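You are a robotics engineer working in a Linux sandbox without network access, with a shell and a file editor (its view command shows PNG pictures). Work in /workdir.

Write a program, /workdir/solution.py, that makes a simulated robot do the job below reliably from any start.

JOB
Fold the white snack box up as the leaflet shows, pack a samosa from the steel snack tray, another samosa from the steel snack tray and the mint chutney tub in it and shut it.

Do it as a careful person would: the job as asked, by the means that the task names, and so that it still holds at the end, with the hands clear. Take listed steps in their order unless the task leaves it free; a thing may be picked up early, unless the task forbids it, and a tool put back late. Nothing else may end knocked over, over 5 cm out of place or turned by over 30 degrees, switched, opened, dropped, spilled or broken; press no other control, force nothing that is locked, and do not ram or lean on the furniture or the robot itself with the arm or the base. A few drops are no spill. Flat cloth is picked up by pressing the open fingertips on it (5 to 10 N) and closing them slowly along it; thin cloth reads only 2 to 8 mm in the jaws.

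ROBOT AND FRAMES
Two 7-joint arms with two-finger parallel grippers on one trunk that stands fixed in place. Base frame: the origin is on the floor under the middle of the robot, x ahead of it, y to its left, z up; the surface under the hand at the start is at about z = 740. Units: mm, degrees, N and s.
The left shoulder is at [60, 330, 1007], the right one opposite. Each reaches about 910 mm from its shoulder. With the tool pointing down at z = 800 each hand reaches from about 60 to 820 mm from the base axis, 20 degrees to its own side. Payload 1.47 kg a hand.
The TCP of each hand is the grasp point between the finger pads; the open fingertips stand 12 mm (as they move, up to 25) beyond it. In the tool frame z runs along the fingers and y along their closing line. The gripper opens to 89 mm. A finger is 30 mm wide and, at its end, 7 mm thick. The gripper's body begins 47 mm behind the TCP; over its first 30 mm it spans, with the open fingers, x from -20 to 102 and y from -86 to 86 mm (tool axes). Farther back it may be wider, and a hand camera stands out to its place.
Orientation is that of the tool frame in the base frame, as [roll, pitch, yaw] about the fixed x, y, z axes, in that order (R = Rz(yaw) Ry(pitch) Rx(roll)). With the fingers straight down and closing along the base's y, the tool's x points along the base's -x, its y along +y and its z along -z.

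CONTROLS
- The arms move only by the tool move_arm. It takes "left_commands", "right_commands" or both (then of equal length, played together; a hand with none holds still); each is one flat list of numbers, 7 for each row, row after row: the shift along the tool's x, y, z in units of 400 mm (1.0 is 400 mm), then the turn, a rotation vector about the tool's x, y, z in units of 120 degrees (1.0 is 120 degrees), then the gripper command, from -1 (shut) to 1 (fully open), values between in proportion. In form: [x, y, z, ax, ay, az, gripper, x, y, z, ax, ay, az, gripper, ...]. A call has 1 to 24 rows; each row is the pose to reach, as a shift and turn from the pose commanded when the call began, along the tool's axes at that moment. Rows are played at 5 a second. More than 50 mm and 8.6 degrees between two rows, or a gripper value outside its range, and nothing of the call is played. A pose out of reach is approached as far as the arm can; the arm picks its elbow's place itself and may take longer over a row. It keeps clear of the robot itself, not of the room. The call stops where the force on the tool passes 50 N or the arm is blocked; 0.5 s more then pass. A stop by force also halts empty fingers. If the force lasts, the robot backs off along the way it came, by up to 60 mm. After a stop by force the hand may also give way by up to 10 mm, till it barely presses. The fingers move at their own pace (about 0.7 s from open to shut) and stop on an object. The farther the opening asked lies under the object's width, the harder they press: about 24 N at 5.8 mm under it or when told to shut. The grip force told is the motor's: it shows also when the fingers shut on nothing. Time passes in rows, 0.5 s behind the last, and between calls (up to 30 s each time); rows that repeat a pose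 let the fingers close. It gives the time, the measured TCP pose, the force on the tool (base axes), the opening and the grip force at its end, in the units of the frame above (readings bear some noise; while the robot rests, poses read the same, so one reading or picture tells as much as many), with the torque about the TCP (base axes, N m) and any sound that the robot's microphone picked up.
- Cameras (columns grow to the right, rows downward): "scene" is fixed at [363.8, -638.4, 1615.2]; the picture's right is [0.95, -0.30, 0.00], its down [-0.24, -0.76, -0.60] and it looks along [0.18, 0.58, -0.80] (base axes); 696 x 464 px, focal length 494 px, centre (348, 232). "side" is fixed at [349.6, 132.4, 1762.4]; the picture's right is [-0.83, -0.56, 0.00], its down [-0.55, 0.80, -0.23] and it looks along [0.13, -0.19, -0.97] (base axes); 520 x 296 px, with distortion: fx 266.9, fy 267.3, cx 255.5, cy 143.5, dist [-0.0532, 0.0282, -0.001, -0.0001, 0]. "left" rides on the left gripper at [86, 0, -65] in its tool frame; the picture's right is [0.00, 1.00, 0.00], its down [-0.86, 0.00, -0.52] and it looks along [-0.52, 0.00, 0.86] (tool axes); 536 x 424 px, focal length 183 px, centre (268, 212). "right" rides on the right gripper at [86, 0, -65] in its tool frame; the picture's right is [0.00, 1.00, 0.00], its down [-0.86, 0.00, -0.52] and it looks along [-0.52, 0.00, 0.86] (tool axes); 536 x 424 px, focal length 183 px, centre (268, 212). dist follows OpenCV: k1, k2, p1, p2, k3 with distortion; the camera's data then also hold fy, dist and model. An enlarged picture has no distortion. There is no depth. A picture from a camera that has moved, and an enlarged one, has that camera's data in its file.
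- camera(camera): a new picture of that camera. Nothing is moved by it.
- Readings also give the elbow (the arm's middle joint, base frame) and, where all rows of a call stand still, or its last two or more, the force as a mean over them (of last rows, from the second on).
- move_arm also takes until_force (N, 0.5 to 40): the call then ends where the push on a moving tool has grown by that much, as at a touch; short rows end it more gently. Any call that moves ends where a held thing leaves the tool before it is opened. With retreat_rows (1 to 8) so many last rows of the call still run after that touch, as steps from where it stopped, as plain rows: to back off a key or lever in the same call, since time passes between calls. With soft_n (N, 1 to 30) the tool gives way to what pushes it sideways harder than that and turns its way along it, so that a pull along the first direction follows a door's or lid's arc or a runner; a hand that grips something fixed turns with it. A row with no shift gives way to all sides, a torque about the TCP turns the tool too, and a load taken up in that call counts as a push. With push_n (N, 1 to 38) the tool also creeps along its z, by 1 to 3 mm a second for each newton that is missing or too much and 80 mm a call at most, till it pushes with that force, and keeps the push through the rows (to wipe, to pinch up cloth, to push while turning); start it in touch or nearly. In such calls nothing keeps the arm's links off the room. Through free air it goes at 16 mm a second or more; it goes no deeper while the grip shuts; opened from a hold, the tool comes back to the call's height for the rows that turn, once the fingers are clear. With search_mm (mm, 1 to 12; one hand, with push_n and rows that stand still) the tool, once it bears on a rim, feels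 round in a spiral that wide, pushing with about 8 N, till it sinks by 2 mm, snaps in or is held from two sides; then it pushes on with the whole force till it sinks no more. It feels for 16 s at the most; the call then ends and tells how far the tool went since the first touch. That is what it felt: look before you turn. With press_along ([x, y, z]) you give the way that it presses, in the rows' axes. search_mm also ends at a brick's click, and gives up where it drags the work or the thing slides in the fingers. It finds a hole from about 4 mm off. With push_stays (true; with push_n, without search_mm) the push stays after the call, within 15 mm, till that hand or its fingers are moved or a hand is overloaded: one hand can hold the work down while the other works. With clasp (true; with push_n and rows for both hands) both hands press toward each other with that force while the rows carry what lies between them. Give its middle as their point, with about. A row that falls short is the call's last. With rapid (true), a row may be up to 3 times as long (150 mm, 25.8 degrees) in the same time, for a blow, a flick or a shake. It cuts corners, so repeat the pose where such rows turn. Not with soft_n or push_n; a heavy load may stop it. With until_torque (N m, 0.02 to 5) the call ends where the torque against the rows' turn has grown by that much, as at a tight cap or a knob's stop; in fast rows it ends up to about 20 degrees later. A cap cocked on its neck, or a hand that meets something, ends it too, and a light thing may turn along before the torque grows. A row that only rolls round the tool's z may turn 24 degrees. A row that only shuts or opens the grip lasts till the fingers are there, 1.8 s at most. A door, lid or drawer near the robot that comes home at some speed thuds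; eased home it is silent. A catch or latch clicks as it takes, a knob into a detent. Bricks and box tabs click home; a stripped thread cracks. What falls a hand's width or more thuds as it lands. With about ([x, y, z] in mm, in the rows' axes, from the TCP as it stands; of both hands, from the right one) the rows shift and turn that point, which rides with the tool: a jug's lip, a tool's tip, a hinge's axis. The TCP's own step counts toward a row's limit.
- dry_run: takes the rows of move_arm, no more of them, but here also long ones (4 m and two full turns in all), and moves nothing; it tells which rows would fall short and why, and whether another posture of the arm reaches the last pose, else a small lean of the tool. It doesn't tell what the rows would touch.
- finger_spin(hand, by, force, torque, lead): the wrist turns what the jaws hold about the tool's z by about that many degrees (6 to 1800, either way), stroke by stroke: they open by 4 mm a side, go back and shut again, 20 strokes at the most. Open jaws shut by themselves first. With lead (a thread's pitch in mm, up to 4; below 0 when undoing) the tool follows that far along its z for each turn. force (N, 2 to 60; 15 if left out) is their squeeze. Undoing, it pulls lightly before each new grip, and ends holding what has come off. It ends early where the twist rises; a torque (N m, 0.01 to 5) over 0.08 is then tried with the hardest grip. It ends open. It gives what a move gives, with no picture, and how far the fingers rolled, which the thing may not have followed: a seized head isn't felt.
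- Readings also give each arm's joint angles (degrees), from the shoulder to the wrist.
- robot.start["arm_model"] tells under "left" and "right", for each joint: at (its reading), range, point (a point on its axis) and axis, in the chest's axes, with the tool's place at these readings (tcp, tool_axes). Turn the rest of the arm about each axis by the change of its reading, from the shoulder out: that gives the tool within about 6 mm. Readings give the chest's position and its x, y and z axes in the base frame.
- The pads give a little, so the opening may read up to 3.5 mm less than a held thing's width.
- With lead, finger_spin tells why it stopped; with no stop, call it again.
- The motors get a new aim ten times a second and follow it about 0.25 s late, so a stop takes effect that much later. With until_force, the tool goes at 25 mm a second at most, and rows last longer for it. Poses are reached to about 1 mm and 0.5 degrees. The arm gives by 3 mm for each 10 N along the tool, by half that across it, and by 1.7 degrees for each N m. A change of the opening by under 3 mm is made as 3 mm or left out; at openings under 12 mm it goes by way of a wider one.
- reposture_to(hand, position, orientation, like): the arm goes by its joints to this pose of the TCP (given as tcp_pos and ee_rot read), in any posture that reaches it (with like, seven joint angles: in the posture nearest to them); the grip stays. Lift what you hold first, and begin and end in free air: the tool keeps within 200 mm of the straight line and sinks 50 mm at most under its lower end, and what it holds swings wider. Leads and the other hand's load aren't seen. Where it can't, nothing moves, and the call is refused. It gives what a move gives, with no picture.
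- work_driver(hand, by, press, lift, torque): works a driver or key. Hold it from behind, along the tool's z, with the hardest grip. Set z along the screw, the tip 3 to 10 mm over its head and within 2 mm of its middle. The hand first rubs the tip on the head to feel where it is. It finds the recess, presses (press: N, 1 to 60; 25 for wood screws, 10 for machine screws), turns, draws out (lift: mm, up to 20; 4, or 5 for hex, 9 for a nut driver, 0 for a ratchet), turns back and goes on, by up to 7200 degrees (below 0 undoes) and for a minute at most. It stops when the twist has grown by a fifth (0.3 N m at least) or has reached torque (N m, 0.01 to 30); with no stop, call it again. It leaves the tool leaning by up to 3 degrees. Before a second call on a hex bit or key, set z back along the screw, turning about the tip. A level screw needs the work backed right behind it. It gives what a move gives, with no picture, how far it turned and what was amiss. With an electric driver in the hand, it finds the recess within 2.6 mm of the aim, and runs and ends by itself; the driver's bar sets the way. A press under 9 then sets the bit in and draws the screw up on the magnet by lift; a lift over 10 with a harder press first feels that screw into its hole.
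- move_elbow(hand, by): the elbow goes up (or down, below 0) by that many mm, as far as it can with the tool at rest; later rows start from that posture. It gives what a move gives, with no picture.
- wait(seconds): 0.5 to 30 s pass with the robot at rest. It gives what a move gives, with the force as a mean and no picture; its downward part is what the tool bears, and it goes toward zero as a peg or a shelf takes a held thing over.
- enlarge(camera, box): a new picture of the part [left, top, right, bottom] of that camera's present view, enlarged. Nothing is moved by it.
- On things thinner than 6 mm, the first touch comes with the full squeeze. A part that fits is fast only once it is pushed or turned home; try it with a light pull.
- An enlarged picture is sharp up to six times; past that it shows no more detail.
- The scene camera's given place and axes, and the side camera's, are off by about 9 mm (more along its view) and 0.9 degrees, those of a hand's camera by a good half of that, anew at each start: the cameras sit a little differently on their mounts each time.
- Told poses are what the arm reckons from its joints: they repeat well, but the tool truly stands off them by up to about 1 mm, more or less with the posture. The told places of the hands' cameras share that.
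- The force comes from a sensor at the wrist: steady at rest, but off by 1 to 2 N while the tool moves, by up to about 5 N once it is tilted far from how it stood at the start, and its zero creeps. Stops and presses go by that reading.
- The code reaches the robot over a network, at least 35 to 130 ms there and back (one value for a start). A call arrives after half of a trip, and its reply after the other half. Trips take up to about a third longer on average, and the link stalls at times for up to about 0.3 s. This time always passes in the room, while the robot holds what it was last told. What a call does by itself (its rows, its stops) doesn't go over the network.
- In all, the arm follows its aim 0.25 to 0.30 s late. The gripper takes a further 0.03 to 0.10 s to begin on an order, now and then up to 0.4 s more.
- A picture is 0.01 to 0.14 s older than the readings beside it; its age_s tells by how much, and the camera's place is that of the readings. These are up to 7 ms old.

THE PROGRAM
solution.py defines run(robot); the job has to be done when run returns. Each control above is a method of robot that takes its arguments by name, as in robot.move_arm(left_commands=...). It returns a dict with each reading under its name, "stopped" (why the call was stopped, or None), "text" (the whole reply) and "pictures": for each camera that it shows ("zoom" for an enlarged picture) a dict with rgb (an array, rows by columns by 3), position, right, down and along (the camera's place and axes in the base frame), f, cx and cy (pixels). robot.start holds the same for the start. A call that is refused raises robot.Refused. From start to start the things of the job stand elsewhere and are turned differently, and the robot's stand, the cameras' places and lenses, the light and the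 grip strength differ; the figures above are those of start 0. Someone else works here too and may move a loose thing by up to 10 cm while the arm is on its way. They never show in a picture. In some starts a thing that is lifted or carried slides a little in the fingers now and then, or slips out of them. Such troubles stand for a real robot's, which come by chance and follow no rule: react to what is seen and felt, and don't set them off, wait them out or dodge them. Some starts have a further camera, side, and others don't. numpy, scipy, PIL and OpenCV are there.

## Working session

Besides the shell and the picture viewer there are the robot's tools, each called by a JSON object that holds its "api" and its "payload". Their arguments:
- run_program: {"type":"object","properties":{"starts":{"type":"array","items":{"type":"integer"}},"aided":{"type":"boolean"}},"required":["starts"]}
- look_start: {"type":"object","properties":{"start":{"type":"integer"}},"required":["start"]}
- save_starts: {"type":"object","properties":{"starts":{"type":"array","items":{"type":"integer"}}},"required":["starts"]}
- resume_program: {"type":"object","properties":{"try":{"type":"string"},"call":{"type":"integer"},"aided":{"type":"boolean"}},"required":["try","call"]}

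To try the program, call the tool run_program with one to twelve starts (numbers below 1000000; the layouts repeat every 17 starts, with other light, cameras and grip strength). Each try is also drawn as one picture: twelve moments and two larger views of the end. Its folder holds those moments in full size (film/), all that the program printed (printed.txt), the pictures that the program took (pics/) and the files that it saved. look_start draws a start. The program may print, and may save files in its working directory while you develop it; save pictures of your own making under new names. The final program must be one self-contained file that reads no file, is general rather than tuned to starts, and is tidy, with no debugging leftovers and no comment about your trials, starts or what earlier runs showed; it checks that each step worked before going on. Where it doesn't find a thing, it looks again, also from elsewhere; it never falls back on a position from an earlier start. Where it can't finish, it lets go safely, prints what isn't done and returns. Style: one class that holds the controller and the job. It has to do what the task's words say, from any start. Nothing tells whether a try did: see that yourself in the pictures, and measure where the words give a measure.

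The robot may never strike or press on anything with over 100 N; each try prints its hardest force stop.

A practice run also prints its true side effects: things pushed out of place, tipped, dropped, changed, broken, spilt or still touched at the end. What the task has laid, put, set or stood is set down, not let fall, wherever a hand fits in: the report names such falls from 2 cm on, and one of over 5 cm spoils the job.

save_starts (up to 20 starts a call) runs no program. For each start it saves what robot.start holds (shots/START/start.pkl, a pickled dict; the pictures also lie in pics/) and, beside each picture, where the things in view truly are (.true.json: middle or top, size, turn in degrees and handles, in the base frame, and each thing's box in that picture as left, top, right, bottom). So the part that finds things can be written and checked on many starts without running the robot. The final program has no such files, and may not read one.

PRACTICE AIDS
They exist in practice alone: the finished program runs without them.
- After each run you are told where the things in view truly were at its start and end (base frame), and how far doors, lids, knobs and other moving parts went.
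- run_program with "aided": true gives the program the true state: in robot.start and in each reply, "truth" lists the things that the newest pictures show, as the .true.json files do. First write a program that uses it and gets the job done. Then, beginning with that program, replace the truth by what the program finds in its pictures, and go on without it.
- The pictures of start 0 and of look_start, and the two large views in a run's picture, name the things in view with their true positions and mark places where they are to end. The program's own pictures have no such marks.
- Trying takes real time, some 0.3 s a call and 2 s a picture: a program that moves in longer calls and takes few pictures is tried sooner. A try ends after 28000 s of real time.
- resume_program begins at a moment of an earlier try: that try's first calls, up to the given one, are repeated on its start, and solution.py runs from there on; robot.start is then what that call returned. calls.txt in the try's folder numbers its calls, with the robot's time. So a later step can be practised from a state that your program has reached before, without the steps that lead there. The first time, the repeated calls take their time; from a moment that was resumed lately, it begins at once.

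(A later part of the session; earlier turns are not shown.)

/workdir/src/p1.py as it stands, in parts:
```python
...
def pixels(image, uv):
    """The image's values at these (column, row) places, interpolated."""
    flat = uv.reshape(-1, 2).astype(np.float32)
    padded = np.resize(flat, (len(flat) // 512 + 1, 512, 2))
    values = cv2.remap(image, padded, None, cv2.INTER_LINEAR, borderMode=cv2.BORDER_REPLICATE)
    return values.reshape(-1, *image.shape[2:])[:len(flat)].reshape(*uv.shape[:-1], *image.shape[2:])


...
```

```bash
        grid = np.dstack(np.meshgrid(eye[0] + steps, eye[1] + steps, COUNTER, indexing='ij'))

        def hues_at(height):
            uv = self.project(view, grid + UP * height)
            framed = np.all((uv > 0) & (uv < view.log.shape[1::-1]), axis=2)
            return [hue * framed for hue in self.hues(view, pixels(view.log, uv))]

        def blobs(mask, neck):
            labels, count = ndimage.label(ndimage.distance_transform_edt(mask) * cell > neck)
            away, nearest = ndimage.distance_transform_edt(labels == 0, return_indices=True)
            labels = labels[tuple(nearest)] * (mask & (away * cell < 2 * neck))
            return [grid[labels == i + 1] for i in range(count)]

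        def disc(width):
            return cv2.getStructuringElement(cv2.MORPH_ELLIPSE, (2 * int(width / cell / 2) + 1,) * 2)

        snacks, round_about = [], np.array([way(angle) for angle in range(0, 360, 6)])
        for points in blobs((hues_at(7)[0] > 0.6) & (hues_at(21)[0] > 0.6), 10):
            middle = points.mean(axis=0)
            reaches = ((points - middle) @ round_about.T).max(axis=0)
            apex = np.degrees(np.angle(reaches @ np.exp(3j * np.radians(range(0, 360, 6))))) / 3
            if 1200 < len(points) * cell ** 2 < 3200 and reaches.max() < 48:
                snacks.append(SimpleNamespace(kind='samosa', middle=middle, points=points, closings=apex + vec(0, 120, 240)))
        green = (hues_at(27)[1] > 0.25).astype(np.uint8)
        for points in blobs(ndimage.binary_fill_holes(cv2.morphologyEx(green, cv2.MORPH_CLOSE, disc(5))), 11):
            centre, radius = cv2.minEnclosingCircle(points[:, :2].astype(np.float32))
            if 16 < radius < 23 and len(points) * cell ** 2 > 0.75 * np.pi * radius ** 2:
                middle = vec(*centre, COUNTER)
                snacks.append(SimpleNamespace(kind='chutney tub', middle=middle, points=middle + 25.5 * round_about,
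                                              closings=np.arange(0, 360, 15)))
        snacks = [snack for snack in snacks if self.mapped(self.to_edge, snack.middle) > 0]
        colour, shown = self.from_above(view, grid + UP * 12)
        to_rim = abs(signed_distance(ndimage.binary_opening(self.like_counter(view, colour) & shown, iterations=3)) * cell + 5) - 5
        for snack in snacks:
            snack.to_rim = lambda points: pixels(to_rim.astype(np.float32), (points[:, 1::-1] - grid[0, 0, 1::-1]) / cell)
        return snacks

    @staticmethod
    def mapped(field, points):
        return pixels(field.astype(np.float32), (points[..., 1::-1] - MAP[0, 0, 1::-1]) / MAP_CELL)
E
python3 - <<'E'
s=open('/workdir/src/p2.py').read()
s=s.replace('''    def direction(self, angle):''','''    def in_box(self, points):
        origin, axes = self.frame()
        return (points - origin) @ axes

    def direction(self, angle):''')
open('/workdir/src/p2.py','w').write(s)
E
cat > src/p5.py <<'E'

    # ------------------------------------------------------------------ making room

    def laid(self, poses, points):
        """Where points of the box frame lie on the counter, for many poses (x, y, yaw) of the box."""
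        x, y, c, s = points[:, 0] * self.handedness, points[:, 1], cos(poses[:, 2:]), sin(poses[:, 2:])
        return np.dstack([poses[:, :1] + c * x - s * y, poses[:, 1:2] + s * x + c * y])

    def room(self, field, poses, circles):
        if not len(circles):
            return np.full(len(poses), np.inf)
        return np.min(self.mapped(field, self.laid(poses, circles)) - circles[:, 2], axis=1)

    def margin(self, poses, stage):
        """By how many mm each pose of the box leaves a stage the room and the reach that it needs."""
        needs = NEEDS[stage]
        margins = [self.room(self.to_things, poses, needs.card), self.room(self.to_things, poses, needs.clear),
                   self.room(self.to_edge, poses, needs.card) + 35, self.room(self.to_edge, poses, needs.firm)]
        for role, hand in self.hands.items():
            wrists = getattr(needs, role)
            out = self.laid(poses, wrists) - self.shoulder[hand][:2]
            camera = poses[:, 2:] + 90 + (wrists[:, 2] - 90) * self.handedness
            distance, twist = np.linalg.norm(out, axis=2), wrap(camera - heading(out.T).T)
            margins += [*(700 - distance).T, *(distance - 205).T, *(3 * (165 - abs(twist))).T]
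        return np.min(margins, axis=0)

    def better_pose(self, stage):
        """A pose of the box that suits this stage and more of the next ones than its present pose does, or None."""
        here, ahead = self.state[POSE], list(NEEDS)[list(NEEDS).index(stage):]
        steps = np.arange(-168, 169, 8)
        moves = np.stack(np.meshgrid(steps, steps, np.arange(-48, 49, 4)), axis=-1).reshape(-1, 3)
        moves = moves[np.argsort(abs(moves).sum(axis=1))]
        if stage != next(iter(NEEDS)) and self.margin(here[None], stage)[0] >= 0:
            return None
        touching = min(self.room(self.to_things, here[None], NEEDS[stage].card)[0] - 3, 0)
        for part in (0.15, 0.3, 0.5, 0.75):
            moves = moves[self.room(self.to_things, here + moves * part, NEEDS[stage].card) >= touching]
        lasting = np.minimum.accumulate([self.margin(here + moves, name) for name in ahead])
        worth = 50 * (lasting >= 0) + 50 * (lasting >= 6) + np.clip(lasting, -40, 14)
        best = np.argmax(worth.sum(axis=0) + 9 * worth[0] - np.hypot(moves[:, 0], moves[:, 1]) / 8 - abs(moves[:, 2]) / 2)
        gained = np.sum(lasting[:, best] >= 0) > np.sum(lasting[:, 0] >= 0) or lasting[0, 0] < min(lasting[0, best] - 4, 0)
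        return here + moves[best] if gained else None

    def poses_along(self, start, goal, pose_of):
        """The hand poses that pose_of() gives while the box is thought to go from one pose to another."""
        known, poses = self.state[POSE].copy(), []
        for part in np.linspace(0, 1, 5):
            self.state[POSE] = start + (goal - start) * part
            poses.append(pose_of())
        self.state[POSE] = known
        return poses

    def drag(self, goal):
        """Draw the open blank along under the fingertips of both hands; it lags behind them."""
        here = self.state[POSE].copy()
        shift = (goal - here) * min(1, 130 / np.linalg.norm((goal - here) * (1, 1, 3)))
        paths = {self.hands[role]: self.poses_along(here - 0.15 * shift, here + 1.2 * shift, lambda: self.between((0, y, 2), 180, 0))
                 for role, y in (('front', -130), ('lid', 200))}
        for hand, path in paths.items():
            self.travel(hand, (path[0][0] + 3 * UP, *path[0][1:]))
        self.play({hand: [(None, None, None)] * 6 for hand in HANDS}, push_n=9)
        self.play({hand: [(vec(*p[:2], self.aim[hand][0][2]), r, w) for p, r, w in path] for hand, path in paths.items()}, 10, push_n=9)
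        self.state[POSE] += shift
        for hand in HANDS:
            self.rise(hand, 125)

    def pull(self, goal):
        """Slide the box along by its locked front wall."""
        hand = self.hands['front']
        self.travel(hand, self.between((0, -77.3, 36), 180, 36))
        self.move(hand, [(None, None, 0)] * 2)
        self.move(hand, self.poses_along(self.state[POSE].copy(), goal, lambda: self.between((0, -77.3, 33), 180, 0))[1:], 12)
        self.state[POSE] = goal
        self.move(hand, [(None, None, 36)] * 2)
        self.rise(hand, 125)

    def release(self):
        if self.holding:
            hand, self.holding = self.holding.hand, None
            self.rise(hand, 125)

    def park(self, hand):
        y, camera = (-200, -90) if hand == self.hands['front'] else (340, 90)
        self.hover(hand, self.place(0, y, 190), camera, 150)

    def get_ready(self, stage):
        """Bring the box to where a stage can be done, and pin it down with the hand that the stage leaves free."""
        hold = NEEDS[stage].hold
        if self.holding and self.holding.hold == hold and self.margin(self.state[None, POSE], stage)[0] >= 0:
            return
        self.release()
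        role, y, force, lean = hold or ('front', -70, 0, 0)
        hand, other = self.hands[role], self.hands['lid' if role == 'front' else 'front']
        for _ in range(5):
            self.park(other)
            self.inspect(hand, y + (-30 if role == 'front' else 30))
            goal = self.better_pose(stage)
            if goal is None:
                break
            if self.angle('front wall') > 80:
                self.pull(goal)
            else:
                self.drag(goal)
        else:
            raise Trouble('the box would not slide to where there is room')
        if self.margin(self.state[None, POSE], stage)[0] < -12:
            raise Trouble('there is no room for this on the counter')
        if hold:
            side = -90 if role == 'front' else 90
            self.travel(hand, self.blade((0, y, 62), side, side, lean, 46))
            if self.move(hand, [self.blade((0, y, 5), side, side, lean, 46)], 5, until_force=4):
                raise Trouble('something is in the way of the hand that holds the box')
            self.tare(hand)
            self.holding = SimpleNamespace(hand=hand, hold=hold, at=self.in_box(self.aim[hand][0]))
            self.press(hand, force, rows=8, push_stays=True, soft_n=1.5)
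            if self.felt(hand)[2] < force / 2:
                raise Trouble('the box is not held down')
E
cat > src/p6.py <<'E'

    # ------------------------------------------------------------------ folding

    def beside(self, crease, away, camera):
        """Poses of a blade that works on a panel: by its distance beyond the crease, its height, lean and shift along y."""
        def at(beyond, z, lean=0, shift=0, push=away + 180):
            return self.blade(vec(crease[0], crease[1] + shift, z) + beyond * way(away), push, camera, lean)
        return at

    def pry(self, hand, at, away, length, top):
        """Press against a flat panel's cut edge and swing it up by friction. Gives how far out of place the edge was met."""
        inward = -self.direction(away)
        self.travel(hand, at(length + 5, 4, 12))
        for _ in range(6):
            self.tare(hand)
            self.move(hand, [at(length + 5, -4, 12)], 1, until_force=2.5)
            self.press(hand, 5, inward, rows=7)
            offset = self.measured(hand)[0] - at(length, 0, 12)[0]
            error, ground = -offset @ inward, offset[2]
            arc = [at(error + (length - 2) * cos(a), ground + (length - a / 22.5) * sin(a), 12) for a in range(0, top + 1, 5)]
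            caught = abs(error) < 6
            for part, step in ((arc[:4], 1.2), (arc[4:], 2)):
                if caught:
                    self.move(hand, part, step)
                    caught = -self.felt(hand) @ inward > 1
            height = self.measured(hand)[0][2] - at(0, 0, 12)[0][2]
            if caught:
                self.move(hand, [at(length * cos(top) + 10, height, 12), at(length + 5, height - 5, 12), at(length + 5, 10, 12)], 8)
                return error
            self.move(hand, [at(length + 5, height + 3, 12), at(length + 5, 4, 12)], 8)
        raise Trouble('a panel could not be pried off the counter')

    def fold(self, name):
        """Fold a side, a wing or the flap so that it rests at its angle."""
        crease, shift, length, top, (low, high) = FOLDS[name]
        hand, away, target = self.hands['lid'], PANELS[name][2], (low + high) / 2
        at = self.beside(crease, away, 90 if name == 'flap' else 180)
        view_at = 100 if 'side' in name else 262
        changing = [name] + [other for other in NAMES if PANELS[other][0] == name]
        self.inspect(hand, view_at, *changing)
        bent = False
        for _ in range(6):
            rest = self.angle(name)
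            if low <= rest <= high:
                return
            if rest > high:
                self.travel(hand, at(-28, length - 8, 0, shift, away))
                self.move(hand, [at((length - 4) * cos(target) - 1, length - 8, 0, shift, away)], 4)
                self.wait(1)
                self.move(hand, [at(-20, length - 8, 0, shift, away)], 8)
            else:
                if rest < 60:
                    error = self.pry(hand, at, away, length, 30) if rest < 12 else self.travel(hand, at(length + 5, 10, 12)) or 0
                    self.move(hand, [at(length + 2, 2, 12, shift / 3)], 8)
                    self.move(hand, [at(error + 0.5 + length * cos(a), length * sin(a) - 12, np.interp(a, (25, 60), (12, 4)), shift / 3)
                                     for a in range(15, 61, 5)], 3)
                else:
                    self.travel(hand, at(length * cos(rest) + 14, 0.64 * length, 4, shift))
                    top = min(top + (target - rest) / SPRING_BACK * bent, 174)
                reach = 0.67 * length
                path = [at(beyond * length, z * length, 0, shift) for beyond, z in ((0.25, 0.64), (0, 0.6), (-0.43, 0.52), (-0.6, 0.4))]
                self.move(hand, path + [at(-reach, 1 - (1 + reach * sin(top)) / cos(top), 0, shift)], 7)
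                self.wait(4.5)
                self.move(hand, path[:1:-1] + [at(-6, 0.62 * length, 0, shift), at(29, length + 10, 4, shift)], 15)
                bent = True
            self.state[CREASE[name]] = target
            self.inspect(hand, view_at, *changing)
        raise Trouble(f'the {name} would not stay at its angle')

    def turn_ear(self, side, end):
        """Turn an ear in, and squeeze it toward its side wall so that it stays there."""
        name, sx, sy = f'{side} {end} ear', 1 if side == 'near' else -1, 1 if end == 'back' else -1
        hand, gap = self.hands['lid' if end == 'back' else 'front'], 22.5

        def at(x, y, z, opening):
            return self.pad((sx * x, sy * y, z), 90 + 90 * sx, 90 * sy, opening)

        self.inspect(hand, 100 * sy, name)
        for attempt in range(4):
            rest = self.angle(name)
            if 86 <= rest <= 104:
                return
            if rest < 20:
                self.travel(hand, at(72, 124, 10, 60 + max(0, -rest - 25)), 100)
                self.move(hand, [at(38, 124, 10, 60), at(24, 120, 10, 60), at(12, 112, 10, 60)], 10)
                self.move(hand, [at(30, 135, 14, 60), at(35, 160, 20, 50), at(105, 158, 32, 30), at(100, 132, 32, 30)], 25)
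            else:
                self.travel(hand, at(103, 145, 32, 30), 100)
                gap = max(gap - (90 - rest) * 1.4 * (attempt > 0 and rest > 70), 12)
            path = [at(106 - 36 * sin(a), 92 + 36 * cos(a), 32, 24 + a / 5) for a in range(30, 91, 15)]
            self.move(hand, path + [at(68, 80, 32, 32), at(69, 62, 32, 28), at(97 - gap, 50, 32, gap)], 10)
            self.wait(4)
            self.move(hand, [at(68, 60, 32, 29), at(68, 80, 32, 29), at(68, 96, 40, 29), at(68, 100, 70, 29)], 15)
            self.state[CREASE[name]] = 90
            self.inspect(hand, 100 * sy, name)
        raise Trouble(f'the {name} would not stay turned in')

    @staticmethod
    def on_inner_wall(wall, hook, distance):
        """The y and z of a point on the inner wall's outer face, with the front wall raised and the rest hooked over."""
        def out(angle):
            return vec(-cos(angle), sin(angle))

        top = np.interp(hook, (0, 30, 90, 165), (0, 13, 14, 90))
        return vec(-79.6, 1) + 56.2 * out(wall) + 4.7 * out(wall + top) + distance * out(wall + hook) + out(wall + hook - 90)

    def raise_front(self, hand):
        """Pry up the inner wall, and push on it till the front wall has risen with it."""
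        at = self.beside((0, -137.5), -90, -90)
        error = self.pry(hand, at, -90, 56, 60)

        def blade(y, z):
            return at(error - 137.5 - y, z)

        self.move(hand, [blade(-198, 8)], 8)
        self.move(hand, [blade(*(self.on_inner_wall(0, hook, 53) - (0.5, 14))) for hook in range(25, 76, 10)], 3)
        angles = np.concatenate([np.linspace(a, b, 5)[1:] for a, b in (((0, 75), (5, 90)), ((5, 90), (40, 92)), ((40, 92), (78, 92)))])
        self.move(hand, [blade(*self.on_inner_wall(wall, hook, 39)) for wall, hook in angles], 5)
        self.wait(3)
        self.move(hand, [blade(-75, 80), blade(-110, 85), blade(-150, 75)], 10)
        self.state[[CREASE['front wall'], CREASE['wall top'], CREASE['inner wall']]] = 42, 2, 46

    def roll_front(self, hand):
        """Roll the inner wall over the ears with one finger while the other backs the front wall, and pinch both together."""
        def pose(wall, hook):
            total = wall + hook
            y, z = self.on_inner_wall(wall, hook, 32) - vec(6, 1.5) * np.interp(total, (185, 200), (1, 0))
            lean = np.interp(total, (210, 260), (-20, 0))
            behind = -79.6 - 56.2 * cos(wall) - np.interp(total, (160, 195), (18, 1.5))
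            return self.pad((0, y, z), 90, 180, 40 if total < 120 else max(0, (y - behind) / cos(lean)), lean)

        self.travel(hand, self.pad((0, -160, 74), 90, 180, 40, -20), 100)
        self.move(hand, [pose(44, 51)], 6)
        keys = [(44, 51), (60, 75), (75, 92), (85, 100), (90, 110), (90, 125), (90, 140), (90, 155), (90, 170)]
        self.tare(hand)
        for a, b in zip(keys, keys[1:]):
            self.move(hand, [pose(*angles) for angles in np.linspace(a, b, 5)[1:]], 4)
            if np.linalg.norm(self.felt(hand)) > 25:
                raise Trouble('the inner wall has caught on something')
        self.move(hand, [self.between((0, -77, 24), 180, 0)] * 3, 3)

    def lock_front(self, hand):
        """Push the wall's top down with the crook of the fingers, pinching it, till both tabs click into the floor."""
        def at(z, opening, nod=-42):
            return self.between((0, -77.3, z), 180, opening, nod)

        self.move(hand, [at(24, 12, 0)] * 3 + [at(30, 12)])
        self.move(hand, [at(12, 12)], 2, until_force=4)
        heard = self.clicks
        for force, opening in ((8, 12), (16, 12), (24, 12), (30, 12), (30, 0), (34, 0), (28, 10), (33, 0), (28, 10), (36, 0)):
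            self.press(hand, force, opening=opening, push_stays=True)
            if self.clicks >= heard + 2:
                break
        self.move(hand, [(self.aim[hand][0] + 10 * UP, None, 30)] * 3)
        self.rise(hand, 110)
        return self.clicks >= heard + 2

    def fold_front(self):
        hand, panels = self.hands['front'], ('front wall', 'wall top', 'inner wall')
        self.inspect(hand, -100)
        for _ in range(3):
            if self.angle('front wall') < 20:
                self.raise_front(hand)
                self.inspect(hand, -130, 'front wall', 'inner wall')
                continue
            self.roll_front(hand)
            locked = self.lock_front(hand)
            self.state[[CREASE[name] for name in panels]] = (90, 89, 91) if locked else (51, 25, 78)
            self.inspect(hand, -100, 'front wall')
            if locked and self.angle('front wall') > 84:
                return
        raise Trouble('the front wall would not lock')

    def swung(self, pose, pivot, start, toward, angle):
        """A pose turned about a point of the box frame, in the sense from one of its directions toward another."""
        axes, centre = self.frame()[1], self.place(*pivot)
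        rotation = turn(np.cross(axes @ start, axes @ toward), angle)
        return centre + rotation @ (pose[0] - centre), rotation @ pose[1], pose[2]

    def behind_lid(self, angle):
        """The blade's pose for pushing the lid from behind; from 90 degrees on the back wall stands and the lid swings alone."""
        def out(angle):
            return vec(0, cos(angle), sin(angle))

        if angle < 60:
            point = vec(0, 79.6, 1) + 208 * out(angle) - 24 * out(60)
        else:
            point = vec(0, 79.6, 1) + 56 * out(min(angle, 90)) + np.interp(angle, (90, 180), (127, 121)) * out(angle) + out(angle - 90)
        return self.blade(np.maximum(point, (0, -np.inf, 18)), -90, 90, np.interp(angle, (168, 180), (-30, -10)))

    def raise_back(self):
        """Lift the lid by a wing, so that the back wall's crease gives first, then push both upright."""
        hand = self.hands['lid']

        def at(angle, up=22, opening=0):
            pose = self.between((-92.5, 225, 1 + up), 90, opening, 35)
            pose = self.swung(pose, (-92.5, 0, 1), UP, way(0), self.angle('far wing') - 90)
            return self.swung(pose, (0, 79.6, 1), way(90), UP, angle)

        self.inspect(hand, 262)
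        if self.angle('back wall') < 10:
            self.travel(hand, at(0, 66, 36), 110)
            self.move(hand, [at(0, 22, 36)], 15)
            self.move(hand, [at(0)])
            if self.reading[f'{hand}_grip_width'] < 0.8:
                raise Trouble('the wing is not between the fingers')
            self.move(hand, [at(angle) for angle in range(5, 66, 5)], 10)
            self.wait(2)
            self.move(hand, [at(angle) for angle in (55, 45, 35, 28, 22)], 12)
            self.move(hand, [at(22, 22, 36)])
            self.move(hand, [at(22, 75, 36)], 20)
            self.state[CREASE['back wall']] = 22
        self.travel(hand, self.blade((0, 305, 18), -90, 90, -30), 190)
        self.move(hand, [self.behind_lid(angle) for angle in range(10, 91, 5)], 12)
        self.wait(3)
        self.move(hand, [self.behind_lid(angle) for angle in range(85, 9, -5)] + [self.blade((0, 305, 18), -90, 90, -30)], 20)
        self.state[CREASE['back wall']] = 32
        self.inspect(hand, 320, 'back wall')
        if self.angle('back wall') < 15:
            raise Trouble('the back wall has not risen')

    def shut(self):
        """Swing the lid over while the other hand's fingers turn the flap in behind the front wall, and press it home."""
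        hand, guide = self.hands['lid'], self.hands['front']
        self.travel(guide, self.blade((0, -71.5, 61.5), 90, -90, -18, 40))
        self.travel(hand, self.blade((0, 305, 18), -90, 90, -30), 190)
        self.tare(hand)
        self.move(hand, [self.behind_lid(angle) for angle in range(10, 131, 5)], 16)
        for angle in (140, 150, 160, 168):
            self.move(hand, [self.behind_lid(angle - 5), self.behind_lid(angle)], 8)
            if np.linalg.norm(self.felt(hand)) > 8:
                self.move(hand, [self.behind_lid(a) for a in range(angle, 60, -5)], 16)
                raise Trouble('the lid has caught on something')
        self.move(guide, [self.blade((0, y, z), 90, -90, -18, 40) for y, z in ((-85, 70), (-170, 90))])
        self.move(hand, [self.behind_lid(angle) for angle in (172, 176, 180)], 8)
        for force in (5, 10, 18):
            self.press(hand, force, self.aim[hand][1][:, 2], push_stays=True)
        self.wait(5)
        self.move(hand, [self.behind_lid(angle) for angle in range(175, 135, -5)], 10)
        self.state[[CREASE['back wall'], CREASE['lid']]] = 89, 91
        self.park(hand)
        self.wait(8)
        self.inspect(guide, -130, 'lid')
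        if self.angle('back wall') + self.angle('lid') < 175:
            raise Trouble('the lid has sprung open')
E
cat > src/p7.py <<'E'

    # ------------------------------------------------------------------ packing

    def look_down(self, hand, spot):
        """A picture from over this spot of the counter."""
        out = unit((spot - self.shoulder[hand]) * (1, 1, 0))
        self.hover(hand, vec(*(spot - 50 * out)[:2], COUNTER + 190), height=190)
        return self.photograph(hand)

    def in_slot(self, snack, kind, slot):
        """Whether a snack lies in this place in the box, out of the way of the lid's wings and flap."""
        points = self.in_box(snack.points)
        return (snack.kind == kind and np.linalg.norm(self.in_box(snack.middle)[:2] - slot) < 22
                and abs(points[:, 0]).max() < 86 and points[:, 1].min() > -58 and points[:, 1].max() < 70)

    def grasp(self, hand, snack, others):
        """The best pose for the open hand round a snack, with its width between the pads and the hand's nod."""
        choices = []
        for closing in snack.closings:
            across, camera = way(closing), closing - 90 * self.handedness
            extent = (snack.points - snack.middle) @ across
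            width, middle = np.ptp(extent), snack.middle + across * (extent.max() + extent.min()) / 2
            opening = min(width + 15, 89)
            fingers = np.array([middle + across * side * (opening / 2 + back) + way(camera) * along
                                for side in (-1, 1) for back in (0, 8) for along in (-15, 0, 15)])
            to_walls = abs(np.max(abs(self.in_box(fingers)[:, :2]) - (96, 78), axis=1)) - 3
            to_others = [np.linalg.norm(other.points[::5, None] - fingers, axis=2).min() for other in others]
            room = min(snack.to_rim(fingers).min() + 3, to_walls.min(), *to_others, 6)
            for nod in range(0, -36, -7):
                axes = self.tool_axes(camera, nod)
                position = middle + UP * (9 - 15 * sin(nod)) - axes[:, 2] * tip_length(width)
                twist = abs(self.twist(hand, position, axes)[0])
                if 205 < np.hypot(*(position - 247 * axes[:, 2] - self.shoulder[hand])[:2]) < 698 and twist < 155:
                    turning = Rotation.from_matrix(self.aim[hand][1].T @ axes).magnitude()
                    choices.append((room + nod / 7 - twist / 90 - turning, (position, axes, opening), width, nod))
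                    break
        if not choices:
            raise Trouble(f'the {snack.kind} is out of reach')
        return max(choices, key=lambda choice: choice[0])[1:]

    def reach_for(self, hand, kind, filled):
        """Find a loose snack of this kind and bring the open hand over it, looking again till it stays put."""
        def loose(view, near):
            snacks = self.snacks_in(view)
            fitting = [s for s in snacks if s.kind == kind and not any(self.in_slot(s, *slot) for slot in filled)]
            snack = min(fitting, key=lambda s: np.linalg.norm(s.middle - near), default=None)
            return snack, [other for other in snacks if other is not snack]

        box = self.place(0, 0, 0)
        for spot in [self.supply, (self.supply + box) / 2, box] + [self.supply + 150 * way(angle) for angle in (0, 180, 90, -90)]:
            snack, others = loose(self.look_down(hand, spot), self.shoulder[hand])
            for _ in range(4):
                if snack is None:
                    break
                (position, axes, opening), _, _ = self.grasp(hand, snack, others)
                self.move(hand, self.route(hand, (position + 75 * UP, axes, opening), 125) + [(None, None, None)])
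                snack, others = loose(self.photograph(hand), snack.middle)
                if snack is not None:
                    choice = self.grasp(hand, snack, others)
                    if np.linalg.norm(choice[0][0] - position) < 6 and np.trace(axes.T @ choice[0][1]) > 2.97:
                        return choice
        raise Trouble(f'no {kind} was found')

    def gripping(self, hand):
        return self.reading[f'{hand}_grip_force'] > 1

    def pick(self, hand, pose, width):
        """Go down round a snack and close in small steps, so that it is held without being dented."""
        self.move(hand, [(pose[0] + 35 * UP, *pose[1:])], 15)
        self.move(hand, [pose], 5, until_force=4)
        if self.aim[hand][0][2] - pose[0][2] < 5:
            for opening in np.arange(width + 2, width - 10, -0.7):
                self.move(hand, [(None, None, opening + 4)] * 2)
                self.move(hand, [(None, None, opening)] * 3)
                if self.reading[f'{hand}_grip_force'] > 3:
                    self.carrying = hand
                    return True
        self.move(hand, [(None, None, pose[2])] * 2)
        return False

    def set_down(self, hand, lowest):
        """Lower what the hand holds till it touches, at most to this height of the TCP, and let go."""
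        for _ in range(3):
            self.move(hand, [(vec(*self.aim[hand][0][:2], lowest), None, None)], 4, until_force=2)
            if self.aim[hand][0][2] < lowest + 16:
                break
        self.move(hand, [(None, None, self.aim[hand][2] + 12)] * 2)
        self.carrying = None

    def carry(self, hand, slot, width, nod):
        """Take the snack in the hand to its slot, round the open lid if that is in between."""
        def over(x, y, z):
            return *self.between((x, y, z), 180, width, max(nod, -21))[:2], self.aim[hand][2]

        x, y, _ = self.in_box(self.aim[hand][0])
        detour = [(215, max(y, 360))] * bool(y > 80 and x < 150) + [(215, 14)] * bool(y > 80)
        self.move(hand, [(self.aim[hand][0] + 30 * UP, None, None)], 8)
        for spot in detour + [slot]:
            if not self.gripping(hand) or self.move(hand, self.route(hand, over(*spot, 82), 100), 25):
                return
        for _ in range(3):
            aimed = self.place(*slot, 0)
            if not self.locate(self.photograph(hand)):
                raise Trouble('the box was lost from sight')
            if self.move(hand, [over(*slot, 82)], 15) or np.linalg.norm(self.place(*slot, 0) - aimed) < 10:
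                break
        if self.gripping(hand):
            self.set_down(hand, over(*slot, 3 - 15 * sin(max(nod, -21)))[0][2])

    def pack(self):
        """Put the snacks in their slots one by one; what has slipped or lies askew is found and taken again."""
        hand = self.hands['packing']
        for other in set(HANDS) - {hand}:
            self.park(other)
        for _ in range(12):
            view = self.look_down(hand, self.place(0, 0, 0))
            if not self.locate(view):
                raise Trouble('the box was lost from sight')
            snacks = self.snacks_in(view)
            filled = [slot for slot in SLOTS if any(self.in_slot(snack, *slot) for snack in snacks)]
            if len(filled) == len(SLOTS):
                return
            kind, slot = next(slot for slot in SLOTS if slot not in filled)
            pose, width, nod = self.reach_for(hand, kind, filled)
            if self.pick(hand, pose, width):
                self.carry(hand, slot, width, nod)
                self.carrying = None
        raise Trouble('the snacks would not stay in their places')

    # ------------------------------------------------------------------ the job

    def withdraw(self):
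        """Set down what is carried, and take both hands up and off the box."""
        if self.carrying:
            self.sync(self.carrying)
            self.set_down(self.carrying, COUNTER + 24)
        for hand in sorted(HANDS, key=lambda hand: bool(self.holding) and hand == self.holding.hand):
            self.sync(hand)
            self.move(hand, [(self.aim[hand][0] + 3 * UP, None, max(self.aim[hand][2], 30))] * 2)
            self.rise(hand, 190)
        self.holding = None

    def do(self, stage):
        """Do a stage; after a mishap, look afresh and go on from what is seen."""
        work = {
            'sides': lambda: [self.fold(f'{side} side') for side in ('near', 'far')],
            'back ears': lambda: [self.turn_ear(side, 'back') for side in ('far', 'near')],
            'front ears': lambda: [self.turn_ear(side, 'front') for side in ('far', 'near')],
            'front wall': self.fold_front, 'back wall': self.raise_back, 'packing': self.pack, 'lid': self.shut,
        }.get(stage, lambda: self.fold(stage))
        for tries_left in (2, 1, 0):
            try:
                self.get_ready(stage)
                work()
                return
            except Trouble as trouble:
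                if not tries_left:
                    raise
                print(f'{stage}: {trouble}; trying again')
                self.withdraw()

    def run(self):
        left = list(NEEDS)
        try:
            self.survey()
            while left:
                self.do(left[0])
                left.pop(0)
            print('The box is folded, packed and shut.')
        except (Trouble, self.robot.Refused) as trouble:
            print(f'Stopped: {trouble}. Not done: {", ".join(left)}.')
        try:
            self.withdraw()
        except (Trouble, self.robot.Refused) as trouble:
            print(f'The hands could not be taken clear: {trouble}.')
E
cat > src/end.py <<'E'


def run(robot):
    Packer(robot).run()
E
cat > dev/mk2.sh <<'E'
cd /workdir; cat src/p[1-9].py "$@" > solution.py; python3 -c "import ast;ast.parse(open('solution.py').read())"
E
cat > dev/t4.py <<'E'
from off import *
import os,pickle
def get(d):
    b=Off(); V=[b.view(f) for f in sorted(glob.glob(d+'/pics/0*.png')) if '/000' not in f][:8]
    b.state=np.load(d+'/state.npy'); b.tint={}
    b.handedness=1 if cos(b.state[2])<0 else -1; b.hands=dict(zip(('front','lid'),HANDS[::b.handedness]),packing='left')
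    b.map_counter(V); return b,V
D=[f'/workdir/runs/068_start{s}' for s in (17,18,19,20,21,22,23,25)]+['/workdir/runs/066_start7']
def px(p): return np.round(np.stack([(696-p[...,1]),(996-p[...,0])],-1)*1.5/4).astype(np.int32)
if __name__=='__main__':
  ims=[]
  for d in D:
    b,V=get(d); t=time.time()
    im=np.full((*b.to_edge.shape,3),220,np.uint8); im[b.to_things<0]=(0,0,200); im[b.to_edge<0]=(100,0,0)
    im=cv2.resize(im[::-1,::-1],None,fx=1.5,fy=1.5,interpolation=cv2.INTER_NEAREST)
    def dr(c):
        for n in NAMES: cv2.polylines(im,[px(b.laid(b.state[None,POSE],np.array(PANELS[n][3]))[0])],True,c)
    dr((0,0,0)); print(d[-7:],b.state[POSE],np.array([b.margin(b.state[None,POSE],s)[0] for s in NEEDS]).round())
    for st in NEEDS:
        g=b.better_pose(st)
        if g is not None:
            print('   ',st,g-b.state[POSE],np.array([b.margin(g[None],s)[0] for s in NEEDS]).round()); b.state[POSE]=g; dr((0,150,0) if st=='sides' else (200,0,200))
    print('    %.1f s'%(time.time()-t),[''.join(s.kind[0] for s in b.snacks_in(v)) for v in V],[(s.middle[:2].round().tolist(),round(s.closings[0])) for s in b.snacks_in(V[0])])
    ims.append(im)
  cv2.imwrite('/workdir/v/a.png',np.vstack([np.hstack(ims[i:i+3]) for i in (0,3,6)]))
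E
cd dev; python3 t4.py
```

```text
start17 [ 498.97 -129.11  201.82] [ -1.  27. -14.  26.  -3.  -3.  -3.  24.  34.  32.]
    sides [-32. -16.  -8.] [14. 43.  7. 42.  8.  8.  8. 43. 40. 50.]Traceback (most recent call last):
  File "/workdir/dev/t4.py", line 23, in <module>
    print('    %.1f s'%(time.time()-t),[''.join(s.kind[0] for s in b.snacks_in(v)) for v in V],[(s.middle[:2].round().tolist(),round(s.closings[0])) for s in b.snacks_in(V[0])])
                                                                   ~~~~~~~~~~~^^^
  File "<string>", line 727, in snacks_in
  File "<string>", line 736, in mapped
  File "<string>", line 146, in pixels
TypeError: reshape() takes exactly 1 argument (0 given)
```

View /workdir/v/a.png

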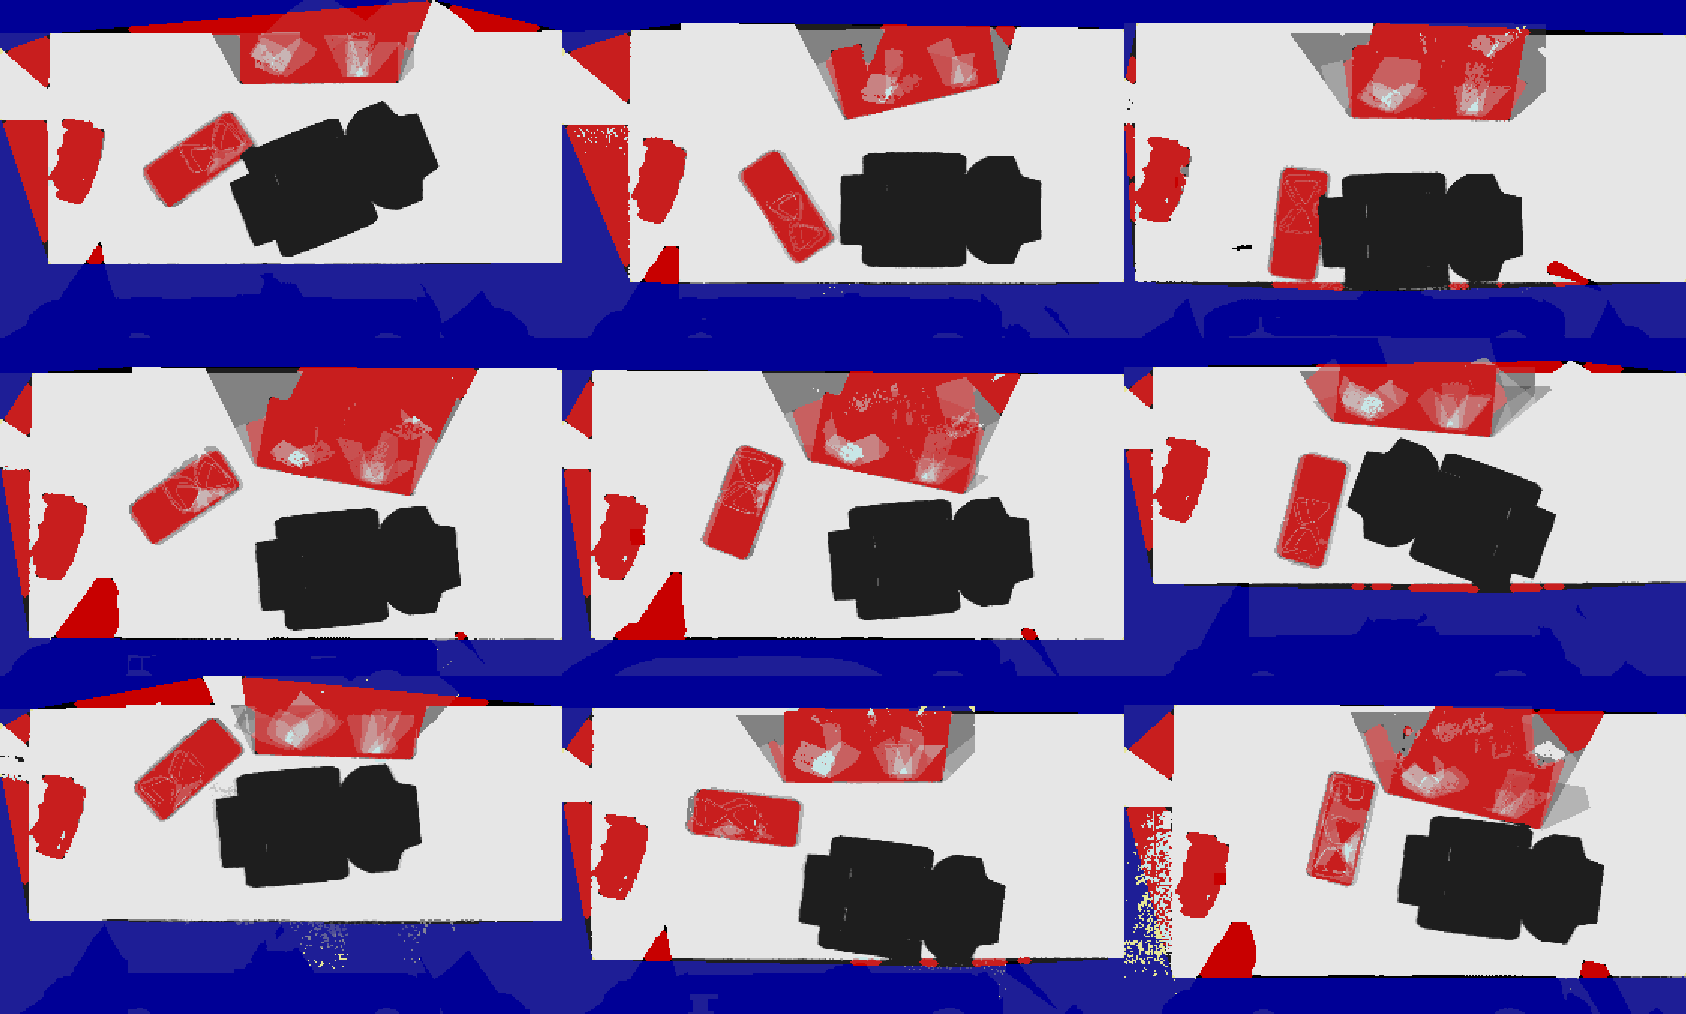

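```bash
cd /workdir; sed -i 's/\[:len(flat)\].reshape(\*uv.shape\[:-1\], \*image.shape\[2:\])/[:len(flat)].reshape(uv.shape[:-1] + image.shape[2:])/' src/p1.py; cd dev; python3 t4.py && python3 -c "
import cv2; a=cv2.imread('../v/a.png'); cv2.imwrite('../v/a.png',cv2.resize(a,None,fx=.8,fy=.8,interpolation=cv2.INTER_AREA))"
```

```text
start17 [ 498.97 -129.11  201.82] [ -1.  27. -14.  26.  -3.  -3.  -3.  24.  34.  32.]
    sides [-32. -16.  -8.] [14. 43.  7. 42.  8.  8.  8. 43. 40. 50.]
    1.1 s ['ss', 'ss', 'ss', '', '', '', 'ss', ''] [([573.0, 157.0], -56), ([622.0, 85.0], 13)]
start18 [ 439.31 -240.56  179.83] [ 12.  12. -18.   8. -47. -47. -47.  60. -23.  72.]
    sides [0. 8. 8.] [ 12.  12.   6. -13. -45. -45. -45.  40. -12.  46.]
    front wall [-96. -16.   0.] [-75. -37. -21.  14. -14. -14. -18.  15.  27.  20.]
    flap [32. 48.  0.] [-30. -21. -21. -40.  15.  15.  15.  30.  51.  36.]
    2.4 s ['', 'ss', 's', '', 'ss', '', 'ss', ''] []
start19 [383.92 -25.92 181.9 ] [-27. -22. -22. -54.  38.  38. -23.  76.  76.  76.]
    sides [ 48. -72.   0.] [25. 50. 49. 16. 60. 54. 19. 84. 93. 94.]
    1.0 s ['ss', 'ss', 'ss', '', 'ssc', '', 'ssc', ''] [([406.0, 226.0], -8), ([491.0, 214.0], -59)]
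start20 [ 382.26 -186.02  185.92] [-7. 11.  4. 29. 25.  1. 22. 41. 58. 48.]
    sides [16.  0. -4.] [12. 15. 23. 27. 20. 10. 15. 58. 46. 66.]
    1.2 s ['ss', 'ss', 's', '', '', '', '', ''] [([573.0, 196.0], -58), ([621.0, 123.0], 12)]
start21 [ 407.71 -214.25  185.19] [  0.  10.  11.  26. -11. -11. -11.  44.  20.  51.]
    sides [ 0. 40. -4.] [14. 21. 24. 24. 24. 19. 14. 64. 50. 73.]
    1.2 s ['ss', 'ssc', '', '', '', '', '', ''] [([559.0, 205.0], -23), ([640.0, 173.0], 47)]
start22 [ 508.45 -239.51  340.05] [-127. -108.    3.    3.  -17.  -57.   65.  -91.  -57.  -63.]
    sides [-24.  32.  32.] [-26. -24. -24. -24. -24. -24. -66. -45.   6. -43.]
    back ears [-32.   0. -12.] [-58.  -5.  -5.  -5. -23.  -5. -49. -92.  17. -92.]
    front ears [ 24. -56.  -8.] [-101.  -78.   14.   14.   13.   16.   15.  -71.  -47.  -61.]
    back wall [-24.  24.  20.] [-56. -56. -56. -56. -56. -56. -98.  -9.  -9.  -9.]
    packing [72. 64. 12.] [-28. -28. -28. -28. -28. -28. -66. -64.  11.   3.]
    2.6 s ['ss', 'ss', 'c', '', '', '', '', ''] [([453.0, 209.0], -6), ([538.0, 187.0], 45)]
start23 [596.12 -81.64 185.56] [-11.  -2. -38.  -2. -28. -44. -28.  25. -19.  54.]
    sides [-56.   8.   0.] [ 38.  55.  15.  55.  19.  16.  19.  79.  30. 108.]
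    0.9 s ['ssc', 's', 'ss', '', '', '', 'ss', ''] [([685.0, 256.0], -42), ([743.0, 190.0], 10), ([805.0, 122.0], 0)]
start25 [ 406.87 -138.75  172.43] [  1.   3.  16.  16.  16.  16. -43.  71.  71.  71.]
    sides [ 16. -16.   8.] [16. 35. 41. 52. 34. 34. 16. 74. 55. 83.]
    1.7 s ['ss', 'sc', 'sc', '', '', '', 's', ''] [([613.0, 206.0], -37), ([627.0, 291.0], 32)]
_start7 [ 460.79 -236.7   172.49] [-48.  -5. -47.  26. -49. -49. -49.  45. -36.  46.]
    sides [-56.  48.   8.] [18. 17. 30. 34. 15. 12. 15. 63. 40. 72.]
    1.1 s ['ssc', 'ss', 'sc', '', '', '', 's', ''] [([500.0, 132.0], -5), ([585.0, 110.0], 45), ([675.0, 89.0], 0)]
```

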